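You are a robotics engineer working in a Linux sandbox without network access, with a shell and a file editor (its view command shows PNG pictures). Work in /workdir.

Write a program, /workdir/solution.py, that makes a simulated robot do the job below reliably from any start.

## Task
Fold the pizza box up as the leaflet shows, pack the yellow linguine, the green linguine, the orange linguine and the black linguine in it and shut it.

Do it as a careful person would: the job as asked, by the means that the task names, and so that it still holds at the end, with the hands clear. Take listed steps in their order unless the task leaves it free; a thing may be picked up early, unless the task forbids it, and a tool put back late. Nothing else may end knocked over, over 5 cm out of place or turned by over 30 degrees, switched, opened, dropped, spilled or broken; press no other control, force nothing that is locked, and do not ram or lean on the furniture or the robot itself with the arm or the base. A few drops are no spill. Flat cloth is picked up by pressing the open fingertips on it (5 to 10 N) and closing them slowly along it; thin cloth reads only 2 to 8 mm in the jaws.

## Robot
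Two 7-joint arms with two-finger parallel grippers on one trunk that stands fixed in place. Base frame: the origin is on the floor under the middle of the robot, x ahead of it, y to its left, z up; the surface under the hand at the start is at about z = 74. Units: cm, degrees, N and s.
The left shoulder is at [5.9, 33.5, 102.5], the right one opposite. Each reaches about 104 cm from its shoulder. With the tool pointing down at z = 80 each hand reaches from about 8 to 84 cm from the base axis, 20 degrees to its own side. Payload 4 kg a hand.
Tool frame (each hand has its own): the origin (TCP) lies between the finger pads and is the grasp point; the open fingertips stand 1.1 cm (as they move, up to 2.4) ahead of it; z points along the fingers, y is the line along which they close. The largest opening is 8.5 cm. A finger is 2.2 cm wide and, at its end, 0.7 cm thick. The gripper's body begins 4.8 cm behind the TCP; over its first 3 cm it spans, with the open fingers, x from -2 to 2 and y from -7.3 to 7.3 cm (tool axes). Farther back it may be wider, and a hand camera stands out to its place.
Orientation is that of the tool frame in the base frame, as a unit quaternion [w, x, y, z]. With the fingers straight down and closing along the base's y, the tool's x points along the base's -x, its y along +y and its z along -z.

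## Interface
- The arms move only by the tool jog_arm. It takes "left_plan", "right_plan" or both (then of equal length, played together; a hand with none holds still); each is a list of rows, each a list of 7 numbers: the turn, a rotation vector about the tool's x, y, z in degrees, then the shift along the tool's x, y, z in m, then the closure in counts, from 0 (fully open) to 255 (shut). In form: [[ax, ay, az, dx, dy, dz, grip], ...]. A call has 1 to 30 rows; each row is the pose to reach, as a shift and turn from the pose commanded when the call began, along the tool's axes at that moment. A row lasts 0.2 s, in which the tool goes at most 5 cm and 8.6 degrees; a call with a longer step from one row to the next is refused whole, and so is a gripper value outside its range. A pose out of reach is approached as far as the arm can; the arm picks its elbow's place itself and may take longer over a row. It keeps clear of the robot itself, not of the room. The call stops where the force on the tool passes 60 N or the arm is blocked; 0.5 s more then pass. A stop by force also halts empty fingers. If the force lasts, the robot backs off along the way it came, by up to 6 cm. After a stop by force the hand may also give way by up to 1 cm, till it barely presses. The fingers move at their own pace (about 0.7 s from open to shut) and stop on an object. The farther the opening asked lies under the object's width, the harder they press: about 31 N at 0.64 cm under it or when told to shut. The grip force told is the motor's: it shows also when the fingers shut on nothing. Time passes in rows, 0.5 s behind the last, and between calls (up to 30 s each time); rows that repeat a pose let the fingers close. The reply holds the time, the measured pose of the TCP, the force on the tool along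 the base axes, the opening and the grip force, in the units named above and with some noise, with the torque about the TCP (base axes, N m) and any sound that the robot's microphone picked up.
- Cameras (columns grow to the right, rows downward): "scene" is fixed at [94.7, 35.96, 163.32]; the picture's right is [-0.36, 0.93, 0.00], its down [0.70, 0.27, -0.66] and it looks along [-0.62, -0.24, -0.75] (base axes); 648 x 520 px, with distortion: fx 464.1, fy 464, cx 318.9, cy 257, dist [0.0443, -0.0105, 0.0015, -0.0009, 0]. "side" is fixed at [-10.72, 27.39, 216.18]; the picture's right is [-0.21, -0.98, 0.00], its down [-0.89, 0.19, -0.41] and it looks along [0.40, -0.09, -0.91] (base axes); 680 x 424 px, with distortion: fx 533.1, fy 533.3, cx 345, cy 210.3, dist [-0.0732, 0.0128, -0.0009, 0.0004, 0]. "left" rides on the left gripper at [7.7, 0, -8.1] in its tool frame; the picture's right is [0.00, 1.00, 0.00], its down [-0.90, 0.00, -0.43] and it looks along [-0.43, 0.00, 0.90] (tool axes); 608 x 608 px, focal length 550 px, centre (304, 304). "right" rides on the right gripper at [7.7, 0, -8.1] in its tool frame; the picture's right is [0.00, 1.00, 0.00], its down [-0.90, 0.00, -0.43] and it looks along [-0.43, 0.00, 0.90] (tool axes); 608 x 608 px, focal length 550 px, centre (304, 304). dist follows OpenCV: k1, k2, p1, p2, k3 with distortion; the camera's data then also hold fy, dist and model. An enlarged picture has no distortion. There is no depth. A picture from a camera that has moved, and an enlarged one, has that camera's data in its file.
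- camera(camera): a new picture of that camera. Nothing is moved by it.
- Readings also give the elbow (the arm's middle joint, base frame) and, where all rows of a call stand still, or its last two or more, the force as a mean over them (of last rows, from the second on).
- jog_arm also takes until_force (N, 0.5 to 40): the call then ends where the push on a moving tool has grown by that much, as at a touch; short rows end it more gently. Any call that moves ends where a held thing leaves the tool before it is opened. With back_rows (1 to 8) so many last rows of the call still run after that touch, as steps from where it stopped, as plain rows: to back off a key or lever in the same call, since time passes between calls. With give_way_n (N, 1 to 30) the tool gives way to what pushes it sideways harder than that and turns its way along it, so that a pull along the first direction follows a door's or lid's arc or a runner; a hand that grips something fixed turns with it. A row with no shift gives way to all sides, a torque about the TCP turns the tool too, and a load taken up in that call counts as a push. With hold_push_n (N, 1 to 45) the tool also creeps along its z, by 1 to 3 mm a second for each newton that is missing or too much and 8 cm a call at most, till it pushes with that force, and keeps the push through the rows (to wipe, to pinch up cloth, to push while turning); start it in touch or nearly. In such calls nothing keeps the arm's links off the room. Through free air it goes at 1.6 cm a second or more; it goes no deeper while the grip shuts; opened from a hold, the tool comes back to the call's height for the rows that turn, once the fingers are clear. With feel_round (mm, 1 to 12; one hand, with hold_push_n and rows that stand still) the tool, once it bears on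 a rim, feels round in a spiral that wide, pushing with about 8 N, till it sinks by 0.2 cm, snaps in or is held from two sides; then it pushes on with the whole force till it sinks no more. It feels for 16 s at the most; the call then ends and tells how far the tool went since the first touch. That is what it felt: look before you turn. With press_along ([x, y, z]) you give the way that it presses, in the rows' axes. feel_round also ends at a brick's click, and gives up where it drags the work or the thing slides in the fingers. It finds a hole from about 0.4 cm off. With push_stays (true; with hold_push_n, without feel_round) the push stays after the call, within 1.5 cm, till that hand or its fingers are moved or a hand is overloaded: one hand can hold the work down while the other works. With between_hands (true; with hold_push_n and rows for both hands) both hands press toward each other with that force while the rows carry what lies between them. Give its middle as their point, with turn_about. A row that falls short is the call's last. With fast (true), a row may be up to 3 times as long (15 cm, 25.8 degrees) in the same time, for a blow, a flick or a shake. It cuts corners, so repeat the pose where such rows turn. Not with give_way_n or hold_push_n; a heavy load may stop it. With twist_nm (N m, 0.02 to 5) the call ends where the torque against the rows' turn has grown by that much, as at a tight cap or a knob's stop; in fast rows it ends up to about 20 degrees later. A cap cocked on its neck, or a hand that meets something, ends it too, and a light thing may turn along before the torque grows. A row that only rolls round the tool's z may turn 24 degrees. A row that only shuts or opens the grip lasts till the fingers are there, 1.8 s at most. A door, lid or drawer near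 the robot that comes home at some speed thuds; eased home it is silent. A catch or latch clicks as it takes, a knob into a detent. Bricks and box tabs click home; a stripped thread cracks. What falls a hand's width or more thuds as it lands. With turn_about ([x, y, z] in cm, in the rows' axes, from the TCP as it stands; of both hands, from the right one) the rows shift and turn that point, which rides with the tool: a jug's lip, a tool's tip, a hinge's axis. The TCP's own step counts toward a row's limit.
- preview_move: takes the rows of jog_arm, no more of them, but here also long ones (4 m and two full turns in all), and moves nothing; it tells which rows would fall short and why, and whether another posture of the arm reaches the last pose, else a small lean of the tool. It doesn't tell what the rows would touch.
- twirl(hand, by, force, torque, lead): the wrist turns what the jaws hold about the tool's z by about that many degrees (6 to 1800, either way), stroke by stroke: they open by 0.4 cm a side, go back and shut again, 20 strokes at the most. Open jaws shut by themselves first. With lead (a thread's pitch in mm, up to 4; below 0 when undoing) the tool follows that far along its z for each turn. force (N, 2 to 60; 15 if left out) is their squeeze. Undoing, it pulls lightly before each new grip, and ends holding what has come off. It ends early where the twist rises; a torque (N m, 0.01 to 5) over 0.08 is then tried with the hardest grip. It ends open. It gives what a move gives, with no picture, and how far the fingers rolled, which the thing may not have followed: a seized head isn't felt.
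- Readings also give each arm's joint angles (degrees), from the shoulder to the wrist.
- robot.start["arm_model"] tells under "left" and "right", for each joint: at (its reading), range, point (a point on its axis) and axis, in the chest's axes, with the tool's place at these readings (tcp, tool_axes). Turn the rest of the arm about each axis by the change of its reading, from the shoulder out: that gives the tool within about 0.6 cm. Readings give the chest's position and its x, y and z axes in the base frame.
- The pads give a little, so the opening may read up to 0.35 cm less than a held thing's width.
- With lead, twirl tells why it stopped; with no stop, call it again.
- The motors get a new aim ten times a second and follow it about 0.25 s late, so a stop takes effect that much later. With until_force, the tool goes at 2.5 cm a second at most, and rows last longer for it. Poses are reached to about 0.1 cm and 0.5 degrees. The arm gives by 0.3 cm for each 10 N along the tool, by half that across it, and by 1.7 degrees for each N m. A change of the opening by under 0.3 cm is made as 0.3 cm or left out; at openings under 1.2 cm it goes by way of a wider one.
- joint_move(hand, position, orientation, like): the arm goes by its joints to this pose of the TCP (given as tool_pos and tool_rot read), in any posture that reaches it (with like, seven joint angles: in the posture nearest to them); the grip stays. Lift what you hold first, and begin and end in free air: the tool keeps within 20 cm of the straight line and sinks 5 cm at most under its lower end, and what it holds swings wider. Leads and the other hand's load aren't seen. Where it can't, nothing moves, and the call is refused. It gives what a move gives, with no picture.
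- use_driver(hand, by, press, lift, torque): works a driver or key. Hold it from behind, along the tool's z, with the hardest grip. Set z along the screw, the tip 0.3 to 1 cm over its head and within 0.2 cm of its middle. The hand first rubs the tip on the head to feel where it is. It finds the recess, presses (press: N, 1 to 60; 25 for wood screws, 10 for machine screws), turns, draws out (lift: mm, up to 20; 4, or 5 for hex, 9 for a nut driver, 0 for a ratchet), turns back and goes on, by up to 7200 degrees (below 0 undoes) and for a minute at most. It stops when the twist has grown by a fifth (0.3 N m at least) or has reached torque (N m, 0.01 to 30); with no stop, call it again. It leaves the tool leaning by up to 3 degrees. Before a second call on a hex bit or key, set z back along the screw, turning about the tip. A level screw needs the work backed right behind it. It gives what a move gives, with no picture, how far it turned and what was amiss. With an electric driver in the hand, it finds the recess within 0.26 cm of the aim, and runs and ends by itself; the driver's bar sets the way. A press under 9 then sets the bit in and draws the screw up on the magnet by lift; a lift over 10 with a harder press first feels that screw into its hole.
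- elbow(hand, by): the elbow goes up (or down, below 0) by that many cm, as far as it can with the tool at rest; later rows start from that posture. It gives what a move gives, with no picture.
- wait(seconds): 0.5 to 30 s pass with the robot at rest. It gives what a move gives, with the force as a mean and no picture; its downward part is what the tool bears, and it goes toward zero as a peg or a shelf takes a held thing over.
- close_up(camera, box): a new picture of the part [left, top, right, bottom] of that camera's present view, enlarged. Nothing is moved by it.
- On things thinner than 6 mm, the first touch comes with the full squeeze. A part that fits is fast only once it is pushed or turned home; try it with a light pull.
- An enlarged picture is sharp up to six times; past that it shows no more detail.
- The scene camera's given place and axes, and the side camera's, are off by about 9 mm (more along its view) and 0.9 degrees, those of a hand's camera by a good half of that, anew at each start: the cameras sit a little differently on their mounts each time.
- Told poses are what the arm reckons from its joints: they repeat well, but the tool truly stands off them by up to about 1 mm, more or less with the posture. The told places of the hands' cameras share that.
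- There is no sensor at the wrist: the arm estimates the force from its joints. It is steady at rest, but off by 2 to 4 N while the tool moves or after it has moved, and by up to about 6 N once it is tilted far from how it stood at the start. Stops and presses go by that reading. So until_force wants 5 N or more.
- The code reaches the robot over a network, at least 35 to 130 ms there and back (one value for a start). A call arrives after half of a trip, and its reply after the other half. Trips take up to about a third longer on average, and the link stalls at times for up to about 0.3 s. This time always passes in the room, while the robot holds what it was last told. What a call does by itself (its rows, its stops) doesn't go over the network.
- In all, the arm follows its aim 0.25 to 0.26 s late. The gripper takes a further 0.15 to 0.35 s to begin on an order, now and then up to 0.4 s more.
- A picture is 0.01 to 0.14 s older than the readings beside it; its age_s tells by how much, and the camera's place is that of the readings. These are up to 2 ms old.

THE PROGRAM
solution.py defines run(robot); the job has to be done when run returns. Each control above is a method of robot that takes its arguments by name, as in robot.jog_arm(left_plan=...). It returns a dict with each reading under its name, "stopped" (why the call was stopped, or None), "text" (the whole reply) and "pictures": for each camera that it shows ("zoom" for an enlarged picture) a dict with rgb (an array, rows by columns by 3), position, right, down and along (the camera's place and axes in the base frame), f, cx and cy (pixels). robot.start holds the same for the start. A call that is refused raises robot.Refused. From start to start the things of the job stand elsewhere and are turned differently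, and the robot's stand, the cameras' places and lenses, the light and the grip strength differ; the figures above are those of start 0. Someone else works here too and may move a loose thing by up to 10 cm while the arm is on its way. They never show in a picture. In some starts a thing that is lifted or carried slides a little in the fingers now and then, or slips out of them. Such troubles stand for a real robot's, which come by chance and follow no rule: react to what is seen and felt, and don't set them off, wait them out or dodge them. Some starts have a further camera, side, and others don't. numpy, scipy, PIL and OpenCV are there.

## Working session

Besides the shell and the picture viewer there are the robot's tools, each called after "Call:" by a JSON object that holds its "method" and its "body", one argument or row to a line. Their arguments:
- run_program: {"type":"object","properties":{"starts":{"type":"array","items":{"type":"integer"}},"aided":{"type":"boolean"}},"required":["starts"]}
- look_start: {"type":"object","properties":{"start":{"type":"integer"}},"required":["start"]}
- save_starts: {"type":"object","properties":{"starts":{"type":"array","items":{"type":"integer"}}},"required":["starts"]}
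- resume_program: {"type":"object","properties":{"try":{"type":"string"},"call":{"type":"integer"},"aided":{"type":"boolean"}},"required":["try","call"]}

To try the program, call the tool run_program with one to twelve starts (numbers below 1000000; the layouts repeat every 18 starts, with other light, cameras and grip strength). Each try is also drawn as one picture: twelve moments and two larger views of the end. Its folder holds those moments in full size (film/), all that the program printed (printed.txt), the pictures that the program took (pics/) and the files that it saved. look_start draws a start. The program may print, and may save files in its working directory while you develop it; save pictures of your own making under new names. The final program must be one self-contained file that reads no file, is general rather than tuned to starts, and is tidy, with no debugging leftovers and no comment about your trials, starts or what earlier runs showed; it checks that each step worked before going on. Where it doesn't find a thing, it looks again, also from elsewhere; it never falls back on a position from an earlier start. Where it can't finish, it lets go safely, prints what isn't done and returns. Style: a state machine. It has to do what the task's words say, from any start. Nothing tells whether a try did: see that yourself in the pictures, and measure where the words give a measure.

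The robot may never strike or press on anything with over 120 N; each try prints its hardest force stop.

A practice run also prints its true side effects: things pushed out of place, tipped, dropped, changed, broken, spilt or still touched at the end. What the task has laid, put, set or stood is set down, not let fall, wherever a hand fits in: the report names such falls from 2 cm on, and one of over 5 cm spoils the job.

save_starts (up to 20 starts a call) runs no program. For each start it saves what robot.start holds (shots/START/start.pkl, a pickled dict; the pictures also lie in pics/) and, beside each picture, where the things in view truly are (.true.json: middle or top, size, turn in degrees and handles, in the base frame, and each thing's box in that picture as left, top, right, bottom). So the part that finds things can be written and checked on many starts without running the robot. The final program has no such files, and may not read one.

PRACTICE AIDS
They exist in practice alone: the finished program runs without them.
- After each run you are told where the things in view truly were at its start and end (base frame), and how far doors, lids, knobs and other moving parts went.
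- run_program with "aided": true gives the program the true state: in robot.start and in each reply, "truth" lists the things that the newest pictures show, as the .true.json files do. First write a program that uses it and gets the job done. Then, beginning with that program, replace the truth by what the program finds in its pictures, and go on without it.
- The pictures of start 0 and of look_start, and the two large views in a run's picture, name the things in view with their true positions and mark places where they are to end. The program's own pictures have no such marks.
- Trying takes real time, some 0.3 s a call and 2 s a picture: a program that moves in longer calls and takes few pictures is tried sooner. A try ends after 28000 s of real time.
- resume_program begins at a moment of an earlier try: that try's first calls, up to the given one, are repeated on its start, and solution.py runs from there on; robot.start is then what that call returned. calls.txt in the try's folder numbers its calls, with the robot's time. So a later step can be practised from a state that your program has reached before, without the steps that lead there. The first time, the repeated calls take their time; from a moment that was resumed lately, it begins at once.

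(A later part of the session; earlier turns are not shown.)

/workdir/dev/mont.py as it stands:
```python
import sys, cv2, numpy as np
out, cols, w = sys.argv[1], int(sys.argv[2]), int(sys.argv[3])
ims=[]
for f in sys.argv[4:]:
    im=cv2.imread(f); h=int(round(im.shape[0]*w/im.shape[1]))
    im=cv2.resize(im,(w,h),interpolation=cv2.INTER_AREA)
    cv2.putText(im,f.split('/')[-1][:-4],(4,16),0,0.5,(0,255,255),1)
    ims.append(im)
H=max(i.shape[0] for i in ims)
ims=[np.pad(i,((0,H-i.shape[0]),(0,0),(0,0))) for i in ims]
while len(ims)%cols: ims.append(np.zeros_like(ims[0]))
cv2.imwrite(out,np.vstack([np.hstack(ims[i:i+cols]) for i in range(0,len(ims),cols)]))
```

View /workdir/m.jpg

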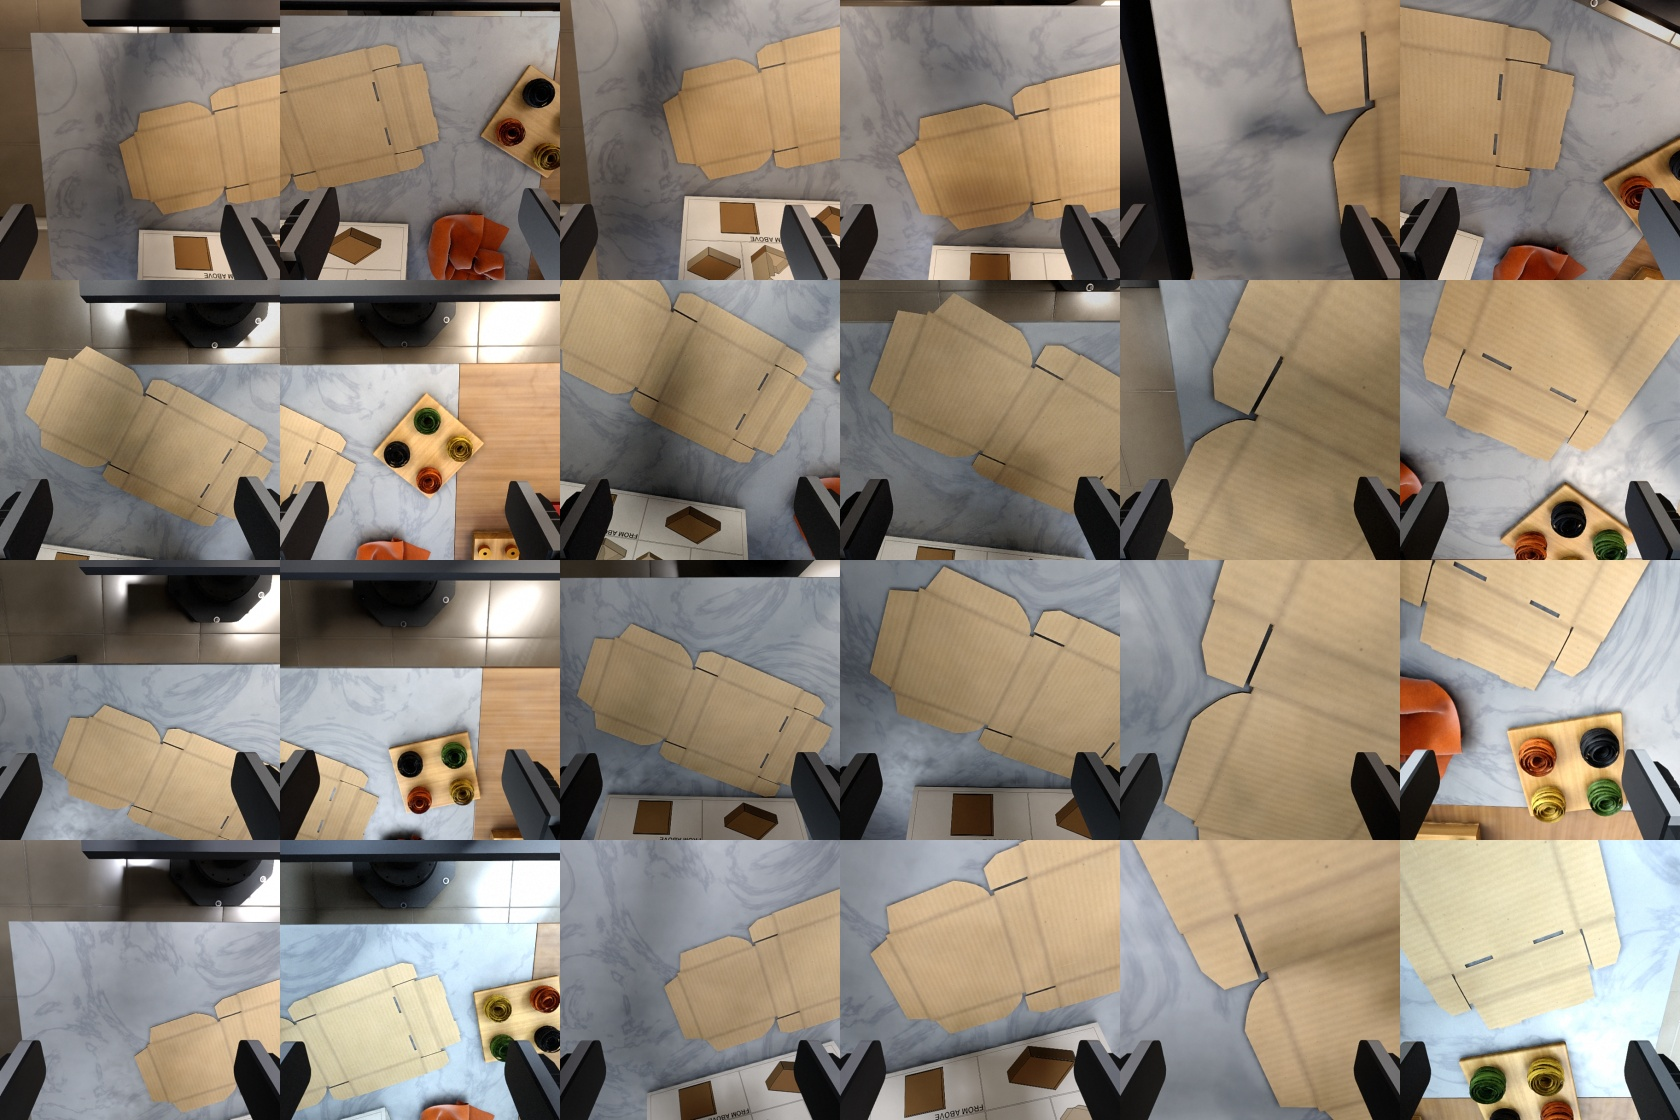

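```bash
cd /workdir; ls; ls dev; nproc; free -g
```

```text
dev
m.jpg
m.png
m0.jpg
m1.jpg
m2.jpg
m2.png
m3.jpg
pics
runs
shots
solution.py
start0
base.py
e1.py
e2.py
e3.py
e_close.py
mont.py
ortho.py
ov.py
show.sh
2
               total        used        free      shared  buff/cache   available
Mem:               3           0           3           0           0           3
Swap:              0           0           0
```

```bash
cd /workdir; cat dev/base.py
```

```text
import numpy as np, cv2, json, pickle
_LOG = open('log.txt', 'w')
def print(*a):
    _LOG.write(' '.join(str(v) for v in a) + '\n'); _LOG.flush()
from scipy.spatial.transform import Rotation as Rot, Slerp

def q2R(q):
    return Rot.from_quat([q[1], q[2], q[3], q[0]]).as_matrix()
def R2q(R):
    x, y, z, w = Rot.from_matrix(R).as_quat()
    return [float(w), float(x), float(y), float(z)]
def rot(axis, deg):
    a = np.asarray(axis, float)
    return Rot.from_rotvec(a / np.linalg.norm(a) * np.radians(deg)).as_matrix()
DOWN = np.diag([-1.0, 1.0, -1.0])
X, Y, Z = np.eye(3)

class Rig:
    def __init__(s, robot):
        s.r = robot
        s.last = dict(robot.start)
        s.cmd = {}
        s.grip = {}
        for h in ('left', 'right'):
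            s.cmd[h] = s.pose(h)
            s.grip[h] = 0 if s.last[h + '_grip_width'] > 8.3 else int(np.clip(255 * (1 - s.last[h + '_grip_width'] / 8.5), 0, 255))
    def pose(s, h):
        return np.array(s.last[h + '_tool_pos'], float), q2R(s.last[h + '_tool_rot'])
    def force(s, h):
        return np.array(s.last[h + '_contact_force'], float)
    def upd(s, rep):
        s.last.update(rep)
        return rep
    def rows(s, h, poses, grips):
        p0, R0 = s.cmd[h]
        out = []
        for (p, R), g in zip(poses, grips):
            rv = np.degrees(Rot.from_matrix(R0.T @ R).as_rotvec())
            d = R0.T @ (p - p0) / 100
            out.append([float(v) for v in rv] + [float(v) for v in d] + [int(g)])
        return out
    def play(s, plans, **kw):
        """plans: hand -> list of (p,R,g)"""
        n = max(len(v) for v in plans.values())
        plans = {h: v + [v[-1]] * (n - len(v)) for h, v in plans.items()}
        for i in range(0, n, 30):
            args = {}
            for h, v in plans.items():
                seg = v[i:i + 30]
                args[h + '_plan'] = s.rows(h, [(p, R) for p, R, g in seg], [g for p, R, g in seg])
            rep = s.upd(s.r.jog_arm(**args, **kw))
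            for h, v in plans.items():
                p, R, g = v[i:i + 30][-1]
                s.cmd[h] = (np.array(p, float), R)
                s.grip[h] = g
            for ln in rep['text'].split('\n'):
                if not ln.startswith(('time', 'left_', 'right_', 'chest', 'left joints', 'right joints', 'stopped in', 'truth')) and ln.strip(): print('  TXT', ln[:200])
            if rep['stopped']:
                print('STOP', rep['stopped'][:70])
                for h in plans:
                    s.cmd[h] = s.pose(h)
                break
        return rep
    def seg(s, a, b, step=4.0, astep=8.0):
        (p0, R0, g0), (p1, R1, g1) = a, b
        rv = Rot.from_matrix(R0.T @ R1).as_rotvec()
        n = max(1, int(np.ceil(np.linalg.norm(np.asarray(p1) - p0) / step - 1e-6)), int(np.ceil(np.degrees(np.linalg.norm(rv)) / astep - 1e-6)))
        return [(p0 + (np.asarray(p1) - p0) * t, R0 @ Rot.from_rotvec(rv * t).as_matrix(), g1) for t in np.arange(1, n + 1) / n]
    def path(s, h, pts, step=4.0, astep=8.0):
        cur = (*s.cmd[h], s.grip[h])
        out = []
        for w in pts:
            p = cur[0] if w[0] is None else np.asarray(w[0], float)
            R = cur[1] if len(w) < 2 or w[1] is None else w[1]
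            g = cur[2] if len(w) < 3 or w[2] is None else w[2]
            out += s.seg(cur, (p, R, g), step, astep)
            cur = (p, R, g)
        return out
    def go(s, h, p=None, R=None, g=None, step=4.0, astep=8.0, **kw):
        return s.play({h: s.path(h, [(p, R, g)], step, astep)}, **kw)
    def pic(s, cam):
        rep = s.upd(s.r.camera(camera=cam))
        return rep['pictures'][cam]

def ori(cam_az, lean_az=0.0, lean=0.0):
    """tool pointing down with its camera toward cam_az, then the wrist leant by lean toward lean_az"""
    a = np.radians(lean_az)
    return rot([-np.sin(a), np.cos(a), 0], lean) @ rot(Z, cam_az - 180) @ DOWN
TIP = 2.42
def tip_len(w):
    """fingertips ahead of the TCP at opening w"""
    return TIP - 6.657 * (1 - np.sqrt(1 - ((w / 2 - 0.62) / 6.657) ** 2)) * 1.22 + 0.03
def tip_tcp(R, tip, w=0.0):
    """TCP for closed fingers whose end face's middle is over tip[:2] and whose lowest corner is at tip[2]"""
    drop = 1.1 * abs(R[2, 0]) + (0.75 + w / 2) * abs(R[2, 1])
    return np.asarray(tip, float) + Z * drop - R[:, 2] * tip_len(w)
class Dev(Rig):
    def __init__(s, robot):
        super().__init__(robot)
        s.T = {}
        s.note()
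        s.n = 0
    def note(s):
        for t in s.last.get('truth', []):
            if 'pizza box' in t['name']: s.T[t['name'][10:]] = t
    def upd(s, rep):
        super().upd(rep); s.note(); return rep
    def frame(s):
        b = s.T['']
        s.c = np.array([b['centre'][0], b['centre'][1], 74.0]); s.psi = (b['yaw'] + 360) % 360 - 180
        s.RB = rot(Z, s.psi)
    def W(s, p): return s.c + s.RB @ np.asarray(p, float)
    def B(s, p): return s.RB.T @ (np.asarray(p, float) - s.c)
    def st(s, tag='', hands=('left', 'right')):
        ab = lambda n: ''.join(w[0] for w in n.split()).upper()
        seen = {t['name'][10:]: t for t in s.last.get('truth', []) if 'pizza box' in t['name']}
        o = f"{tag} t={s.last['time']:.0f} " + ' '.join(f"{ab(n)}={t['now']:.0f}" for n, t in sorted(seen.items()) if abs(t.get('now', 0)) > 0.5)
        if '' in seen: o += f" box={np.round(s.B(seen['']['centre']), 1).tolist()},{(seen['']['yaw'] + 360) % 360 - 180:.0f},{seen['']['tilt']}".replace(', ', ',')
        for h in hands:
            p, R = s.pose(h)
            o += f" |{h[0]} {np.round(s.B(p + R[:, 2] * tip_len(s.last[h + '_grip_width'])), 2).tolist()} F{np.round(s.RB.T @ s.force(h)).astype(int).tolist()}".replace(', ', ',')
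        print(o)
    def tipw(s, tip, R, g=255):
        R = s.RB @ R
        return (tip_tcp(R, s.W(tip), 8.5 * (1 - g / 255)), R, g)
    def tgo(s, h, pts, step=4.0, astep=8.0, **kw):
        return s.play({h: s.path(h, [s.tipw(*w) for w in pts], step, astep)}, **kw)
    def zoom(s, cam, p, r=15, name=None):
        c = s.r.start['pictures'].get(cam) if cam in ('scene', 'side') else None
        if c is None: c = s.pic(cam)
        d = np.asarray(p) - c['position']; z = d @ c['along']
        u, v = c['cx'] + c['f'] * (d @ c['right']) / z, c['cy'] + c['f'] * (d @ c['down']) / z
        k = c['f'] * r / z
        H, Wd = c['rgb'].shape[:2]
        box = [int(max(0, u - k)), int(max(0, v - k)), int(min(Wd, u + k)), int(min(H, v + k))]
        z = s.upd(s.r.close_up(camera=cam, box=box))['pictures']['zoom']
        s.n += 1
        cv2.imwrite(f'z{s.n:02d}_{name or cam}.png', z['rgb'][:, :, ::-1])
        return z
    def padw(s, pt, R, side, g=0):
        """pose that puts the inner tip edge of the finger on tool side `side` (+-1 in y) at box point pt"""
        R = s.RB @ R; w = 8.5 * (1 - g / 255)
        return (s.W(pt) - R @ np.array([0, side * w / 2, tip_len(w)]), R, g)
    def pgo(s, h, pts, step=4.0, astep=8.0, **kw):
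        return s.play({h: s.path(h, [s.padw(*w) for w in pts], step, astep)}, **kw)
    def pst(s, tag, h, side):
        p, R = s.pose(h); w = s.last[h + '_grip_width']
        s.st(tag + ' pad' + str(np.round(s.B(p + R @ np.array([0, side * w / 2, tip_len(w)])), 2).tolist()).replace(' ', '') + f' w={w}', (h,))
    def sync(s, h):
        s.cmd[h] = s.pose(h)
    def hold(s, h, xy, R, g=0, n=38, via=None):
        s.tgo(h, ([(via, R, g)] if via else []) + [((*xy, 7), R, g), ((*xy, 1.5), R, g)])
        s.tgo(h, [((*xy, -0.8), R, g)], step=0.12, until_force=5)
        p, R = s.cmd[h]
        s.play({h: [(p, R, g)] * 8}, hold_push_n=n, push_stays=True, press_along=[float(v) for v in R.T @ -Z])
    def unhold(s, h, up=8):
        p, R = s.pose(h); s.cmd[h] = (p, R)
        s.go(h, p + Z * 1.5, step=0.5); s.sync(h)
        s.go(h, p + Z * up); s.sync(h)
    def refr(s):
        s.upd(s.r.camera(camera='scene'))
        b = s.T['']; s.c = np.array([b['centre'][0], b['centre'][1], 74.0])
        s.psi = (b['yaw'] + 360) % 360 - 180; s.RB = rot(Z, s.psi)
    def refr(s, cam='scene'):
        s.upd(s.r.camera(camera=cam))
        seen = {t['name'][10:]: t for t in s.last['truth'] if 'pizza box' in t['name']}
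        M = {'': (0, 0), 'front wall': (0, 8.65), 'back wall': (0, -8.62), 'left side': (8.15, 0.03), 'right side': (-8.15, 0.03)}
        if abs(seen.get('back wall', {'now': 9})['now']) < 1: M['lid'] = (0, -12.93)
        A = np.array([M[k] for k in M if k in seen]); Bp = np.array([seen[k]['pivot' if k else 'centre'][:2] for k in M if k in seen])
        if len(A) >= 3:
            a, b = A - A.mean(0), Bp - Bp.mean(0)
            s.psi = np.degrees(np.arctan2((a[:, 0] * b[:, 1] - a[:, 1] * b[:, 0]).sum(), (a * b).sum()))
        else: s.psi = (seen['']['yaw'] + 360) % 360 - 180
        s.RB = rot(Z, s.psi); s.c = np.array([*(Bp.mean(0) - s.RB[:2, :2] @ A.mean(0)), 74.0])
    def flap_R(s, n, az, lean=6):
        R = ori(az, np.degrees(np.arctan2(n[1], n[0])), lean)
        return R, (1 if R[:, 1] @ n > 0 else -1)
    def crack(s, h, o, n, L, az, ov=2.0, top=3.0, G=60, via=()):
        o, n = np.array([*o, 0.0]), np.array([*n, 0.0]); R, side = s.flap_R(n, az)
        P = lambda d, z: (o + n * d + Z * z, R, side, G)
        s.pgo(h, [(v, R, side, G) for v in via] + [P(L + 0.9, 7), P(L + 0.9, 0.6)], step=3)
        s.pgo(h, [P(L + 0.9, -0.6)], step=0.08, until_force=5); s.pst('touch', h, side); s.sync(h)
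        s.pgo(h, [P(L + 0.6, -0.03), P(L - ov, -0.03)] + [P(np.sqrt(L * L - z * z) - ov, z) for z in np.linspace(0, top, 13)[1:]], step=0.4); s.pst('cracked', h, side)
        s.pgo(h, [P(L + 1, top), P(L + 1, 7)], step=1.5); s.st('off', ())
    def bend(s, h, o, n, L, az, upto=140, G=125, via=(), start=12, r=None, wait=5):
        o, n = np.array([*o, 0.0]), np.array([*n, 0.0]); R, side = s.flap_R(n, az)
        P = lambda d, z: (o + n * d + Z * z, R, side, G)
        r = r or L - 0.95
        def pt(th):
            a = np.radians(th)
            if th < 90: return P(L * np.cos(a) + 0.15 * np.sin(a) - 0.3, max(0.25, 0.15 + L * np.sin(a) - (L - r)))
            return P(r * np.cos(a) + 0.15 * np.sin(a) - 0.3, 0.15 + r * np.sin(a))
        s.pgo(h, [(v, R, side, G) for v in via] + [P(L + 0.6, 7), P(L + 0.6, 0.25)], step=3)
        s.pgo(h, [pt(t) for t in np.linspace(start, upto, 22)], step=1)
        s.upd(s.r.wait(seconds=wait)); s.pst('bent', h, side)
        s.pgo(h, [pt(t) for t in np.linspace(upto, 70, 8)] + [P(L * 0.34 + 0.8, 7)], step=1.5); s.st('off', ())
    def ear(s, h, sx, sy, az, via=(), upto=142, r=3.0, z=2.0):
        R = ori(az); wall = np.radians(80)
        up = np.array([sx * np.cos(wall), 0, np.sin(wall)]); inw = np.array([-sx * np.sin(wall), 0, np.cos(wall)]); along = np.array([0, sy, 0.0])
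        o = np.array([sx * 8.15, sy * 8.33, 0.15]) + up * (z + 0.7)
        def pt(th, extra=0.0):
            a = np.radians(th); d = along * np.cos(a) + inw * np.sin(a); nrm = along * np.sin(a) - inw * np.cos(a)
            half = 1.1 * abs(R[:, 0] @ nrm) + 1.0 * abs(R[:, 1] @ nrm)
            p = o + d * r + nrm * (0.15 + half + extra); p[2] = z
            return (p, R, 255)
        p0 = pt(0, 1.0)[0]
        s.tgo(h, [(v, R, 255) for v in via] + [((p0[0], p0[1], 8), R, 255), (p0, R, 255)], step=3)
        s.tgo(h, [pt(t) for t in np.linspace(0, upto, 20)], step=1.2)
        s.upd(s.r.wait(seconds=5)); s.st('ear', (h,))
        p1 = pt(75, 0.5)[0]
        s.tgo(h, [pt(t) for t in np.linspace(upto, 75, 7)] + [(p1, R, 255), ((p1[0], p1[1], 8), R, 255)], step=2); s.st('off', ())
    def flat(s, o, n, az, via, upto):
        o, n = np.array([*o, 0.0]), np.array([*n, 0.0]); R = ori(az)
        P = lambda d, z: (o + n * d + Z * z, R, 255)
        tab = np.array([(124, -0.8, 2.2), (137, -1.6, 1.9), (150, -2.2, 1.5), (160, -2.5, 1.1), (171, -2.5, 0.5)])
        pts = [tuple(t[1:]) for t in tab if t[0] < upto] + [(np.interp(upto, tab[:, 0], tab[:, 1]), np.interp(upto, tab[:, 0], tab[:, 2]))]
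        s.tgo('right', [(v, R, 255) for v in via] + [P(2.8, 7), P(2.8, 2.2)], step=3)
        s.tgo('right', [P(*p) for p in pts], step=0.5)
        s.upd(s.r.wait(seconds=5)); s.st('flat', ())
        s.tgo('right', [P(*p) for p in pts[::-1]] + [P(1.5, 2.6), P(2.5, 7)], step=1); s.refr(); s.st('off', ())
    def fw(s, al, ga, G):
        p, a = chain(al, 0, ga, 1.5, 0.25 * min(al / 15, 1))
        R = s.RB @ ori(180, 90, a - 90)
        return (s.W(p) - R[:, 2] * 2.4, R, G)
    def lw(s, th, lean, r=13.0, off=0.0, x=0.0):
        al = min(th, 90)
        R = ori(90, 270, lean); n = u(th - 90)
        p = np.array([x, -8.6, 0.15]) + 4.3 * u(al) + r * u(th) + n * (0.15 + 1.1 * abs(R[:, 0] @ n) + off)
        return (s.W(p) - s.RB @ R[:, 2] * 2.41, s.RB @ R, 255)
    def backwall(g, ga):
        RL = ori(270, 90, 45)
        g.tgo('left', [((0, -10, 13), RL, 255)])
        g.hold('left', (0, 1), RL, g=255, n=20, via=(0, 1, 12)); g.refr(); g.st('held')
        p, R, _ = g.fw(0, ga, 150)
        g.play({'right': g.path('right', [(p + Z * 9, R, 150), (p + Z * 3, R, 150), (p, R, 150)], 3)})
        g.play({'right': [(p, R, 255)] * 4}); g.refr(); g.st(f'pinch w={g.last["right_grip_width"]}')
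        g.play({'right': g.path('right', [g.fw(a, min(ga, 152 - a), 255) for a in (10, 20, 30, 40, 50, 60, 70)], 1.5, 4)}); g.refr(); g.st('top')
        g.upd(g.r.wait(seconds=2))
        g.play({'right': g.path('right', [g.fw(a, min(ga, 152 - a), 255) for a in (60, 50, 40, 30)], 1.5, 4)}); g.refr(); g.st('down')
        p, R = g.cmd['right']
        g.play({'right': [(p, R, 150)] * 3})
        g.go('right', p - R[:, 2] * 6); g.refr(); g.st('rel')
        g.tgo('right', [((0, -32, 22), ori(150, 270, 10), 255), ((0, -35, 14), ori(110, 270, 40), 255), ((0, -33, 4.5), ori(90, 270, 68), 255)])
        g.play({'right': g.path('right', [g.lw(16, 68, r=13, off=0.3)], 2)})
        g.play({'right': g.path('right', [g.lw(*a) for a in [(25, 66), (40, 62), (50, 60), (60, 58), (70, 55), (80, 52), (90, 50), (98, 48)]], 1.5, 4)}); g.refr(); g.st('up')
        g.upd(g.r.wait(seconds=5))
        g.play({'right': g.path('right', [g.lw(*a) for a in [(90, 50), (75, 55), (60, 58), (45, 60), (30, 62)]], 2.5, 6)}); g.refr(); g.st('rest')
        g.unhold('left', 12); g.sync('left'); g.refr(); g.st('free')
u = lambda a: np.array([0, -np.cos(np.radians(a)), np.sin(np.radians(a))])
def chain(al, be, ga, d, ex=0):
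    return np.array([0, -8.6, 0.15]) + 4.3 * u(al) + (16.3 + ex) * u(al + be) + d * u(al + be + ga), al + be + ga
```

```bash
cd /workdir; cat dev/e1.py; echo ------; cat dev/e_close.py; echo -----; cat dev/e3.py; echo ----; cat dev/show.sh; cat dev/ortho.py
```

```text
def run(robot):
    g = Dev(robot); g.refr()
    g.tgo('right', [((-10, -6, 14), ori(90), 60)])
    g.hold('left', (0, 1.5), ori(270, 90, 45), n=42, via=(0, 8, 14)); g.refr()
    g.crack('right', (-8.15, -3.5), (-1, 0), 4.25, 90); g.refr()
    g.crack('right', (8.15, -3.5), (1, 0), 4.25, 90, via=[(-12, -12, 8), (12, -12, 8)]); g.refr()
    g.unhold('left', 3)
    g.hold('left', (-1.5, 1.5), ori(270, 90, 45), g=125, n=35); g.refr()
    g.bend('right', (8.15, -4), (1, 0), 4.25, 90); g.refr()
    g.tgo('right', [((8, -12, 8), ori(90), 125), ((-8, -12, 8), ori(90), 125)])
    g.unhold('left', 3)
    g.hold('left', (1.5, 1.5), ori(270, 90, 45), g=125, n=35); g.refr()
    g.bend('right', (-8.15, -4), (-1, 0), 4.25, 90); g.refr()
    g.zoom('scene', g.W((0, 0, 4)), 18)
    g.ear('right', -1, -1, 135); g.refr()
    g.ear('right', 1, -1, 45, via=[(-5, -14, 8)]); g.refr()
    g.zoom('scene', g.W((0, 0, 4)), 18)
    g.unhold('left', 8); g.tgo('left', [((-5, 16, 14), ori(225), 255)])
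    g.hold('right', (0, -2), ori(90, 270, 35), g=60, n=30); g.refr()
    g.ear('left', -1, 1, 225); g.refr()
    g.ear('left', 1, 1, 315, via=[(-5, 14, 8)]); g.refr()
    g.zoom('scene', g.W((0, 0, 4)), 18); g.st('end')
------
def run(robot):
    g = Dev(robot); g.refr(); g.st('s')
    RL = ori(270, 90, 45)
    g.tgo('left', [((0, 7.7, 12), RL, 255), ((0, 7.7, 5.6), RL, 255)])
    g.tgo('left', [((0, 7.7, 3.5), RL, 255)], step=0.1, until_force=5); g.st('touch')
    p, R = g.cmd['left']
    g.play({'left': [(p, R, 255)] * 8}, hold_push_n=12, push_stays=True, press_along=[float(v) for v in R.T @ -Z]); g.refr(); g.st('held')
    for seg in ([(40, 60), (50, 60), (60, 58), (70, 55), (80, 52), (90, 50)], [(100, 48), (110, 45), (120, 42)], [(130, 40)], [(136, 40)], [(142, 38)]):
        g.play({'right': g.path('right', [g.lw(*a) for a in seg], 1.0, 4)}); g.refr(); g.st(f'{seg[-1]}', ('right',))
    p, R = g.pose('left'); g.sync('left')
    g.go('left', p + Z * 0.8, step=0.5); g.sync('left')
    RL = ori(270, 90, 60)
    g.tgo('left', [((0, 11.5, 5.3), RL, 255)]); g.refr(); g.st('left off')
    for th in (150, 158, 163, 166):
        g.play({'right': g.path('right', [g.lw(th, 35)], 0.4, 4)}); g.refr(); g.st(f'{th}', ('right',))
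    g.zoom('scene', g.W((0, 5, 6)), 9)
    c0, RB0 = g.c, g.RB
    def obs(tag):
        g.upd(g.r.camera(camera='scene')); g.st(tag)
    for y in (9.2, 8.7, 8.2, 7.8):
        g.tgo('left', [((0, y, 5.0), RL, 255)], step=0.3); obs(f'y{y}')
    g.zoom('scene', g.W((0, 5, 6)), 9)
    for th in (168, 170, 172):
        g.play({'right': g.path('right', [g.lw(th, 35)], 0.3, 4)}); obs(f'{th}')
    g.zoom('scene', g.W((0, 5, 6)), 9)
    g.tgo('left', [((0, 11, 5.3), RL, 255), ((0, 14, 9), RL, 255)], step=1); g.refr(); g.st('left off')
    for th in (175, 178, 181, 183):
        g.play({'right': g.path('right', [g.lw(th, 35)], 0.3, 4)}); obs(f'{th}')
    g.zoom('scene', g.W((0, 0, 6)), 12)
    g.upd(g.r.wait(seconds=6))
    for th in (180, 176, 172):
        g.play({'right': g.path('right', [g.lw(th, 35)], 0.3, 4)}); obs(f'{th}')
    g.upd(g.r.wait(seconds=5)); obs('end')
    g.zoom('scene', g.W((0, 0, 6)), 12)
-----
MOUNT = np.array([7.7, 0, -8.1])
def run(robot):
    g = Dev(robot); g.refr(); out = []
    def at(h, cam, R):
        return g.path(h, [(np.array(cam, float) - R @ MOUNT, R, 0)], 5, 8.5)
    def snap(h, tag):
        p = g.pic(h); out.append(dict(p, hand=h, tag=tag, w=g.last[h + '_grip_width']))
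    R = ori(180, 0, 12)
    g.play({'right': at('right', (28, -36, 124), R), 'left': at('left', (28, 6, 124), R)}); snap('right', 'survey'); snap('left', 'survey')
    g.play({'right': at('right', (44, -30, 124), R), 'left': at('left', (42, 10, 124), R)}); snap('right', 'survey'); snap('left', 'survey')
    def view(h, T, hgt, az, lam=0):
        R = ori(az, az + 180, lam); d = R @ np.array([-0.34, 0, 0.94])
        g.play({h: at(h, g.W(T) - d * hgt / -d[2], R)}); snap(h, 'cal')
    g.play({'left': at('left', (35, 40, 120), ori(200))})
    view('right', (0, -18, 0), 36, 180); view('right', (-2, -12, 0), 30, 90); view('right', (-4, -18, 0), 24, 0); view('right', (-8, -12, 0), 18, 90)
    g.play({'right': at('right', (35, -50, 120), ori(120))})
    view('left', (0, 6, 0), 36, 180); view('left', (-2, 10, 0), 30, 270); view('left', (-4, 10, 0), 24, 360); view('left', (-6, 13, 0), 18, 225)
    pickle.dump(dict(pics=out, c=g.c, psi=g.psi), open('views.pkl', 'wb'))
----
#!/bin/bash
cd /workdir; R=$(ls -d runs/* | tail -1); echo $R $(date +%H:%M); cat $R/log.txt; tail -5 $R/printed.txt; ls $R/z*.png >/dev/null 2>&1 && python3 dev/mont.py m.jpg ${1:-3} ${2:-480} $R/z*.png
import numpy as np, cv2, json, sys
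def load(f):
    d=json.load(open(f[:-4]+'.json')); 
    for k in ('position','right','down','along'): d[k]=np.array(d[k])
    d['rgb']=cv2.imread(f)[:,:,::-1]; return d
def proj(p,P):
    d=P-p['position']; z=d@p['along']
    return np.stack([p['cx']+p['f']*(d@p['right'])/z, p['cy']+p['f']*(d@p['down'])/z],-1)
def ortho(p,c,ex,ey,xr,yr,z,s):
    u=np.arange(xr[0],xr[1],1/s); v=np.arange(yr[0],yr[1],1/s)
    U,V=np.meshgrid(u,v)
    P=np.array([c[0],c[1],z])+U[...,None]*ex+V[...,None]*ey
    m=proj(p,P).astype(np.float32)-0.5
    return cv2.remap(p['rgb'],m[...,0],m[...,1],cv2.INTER_CUBIC)
```

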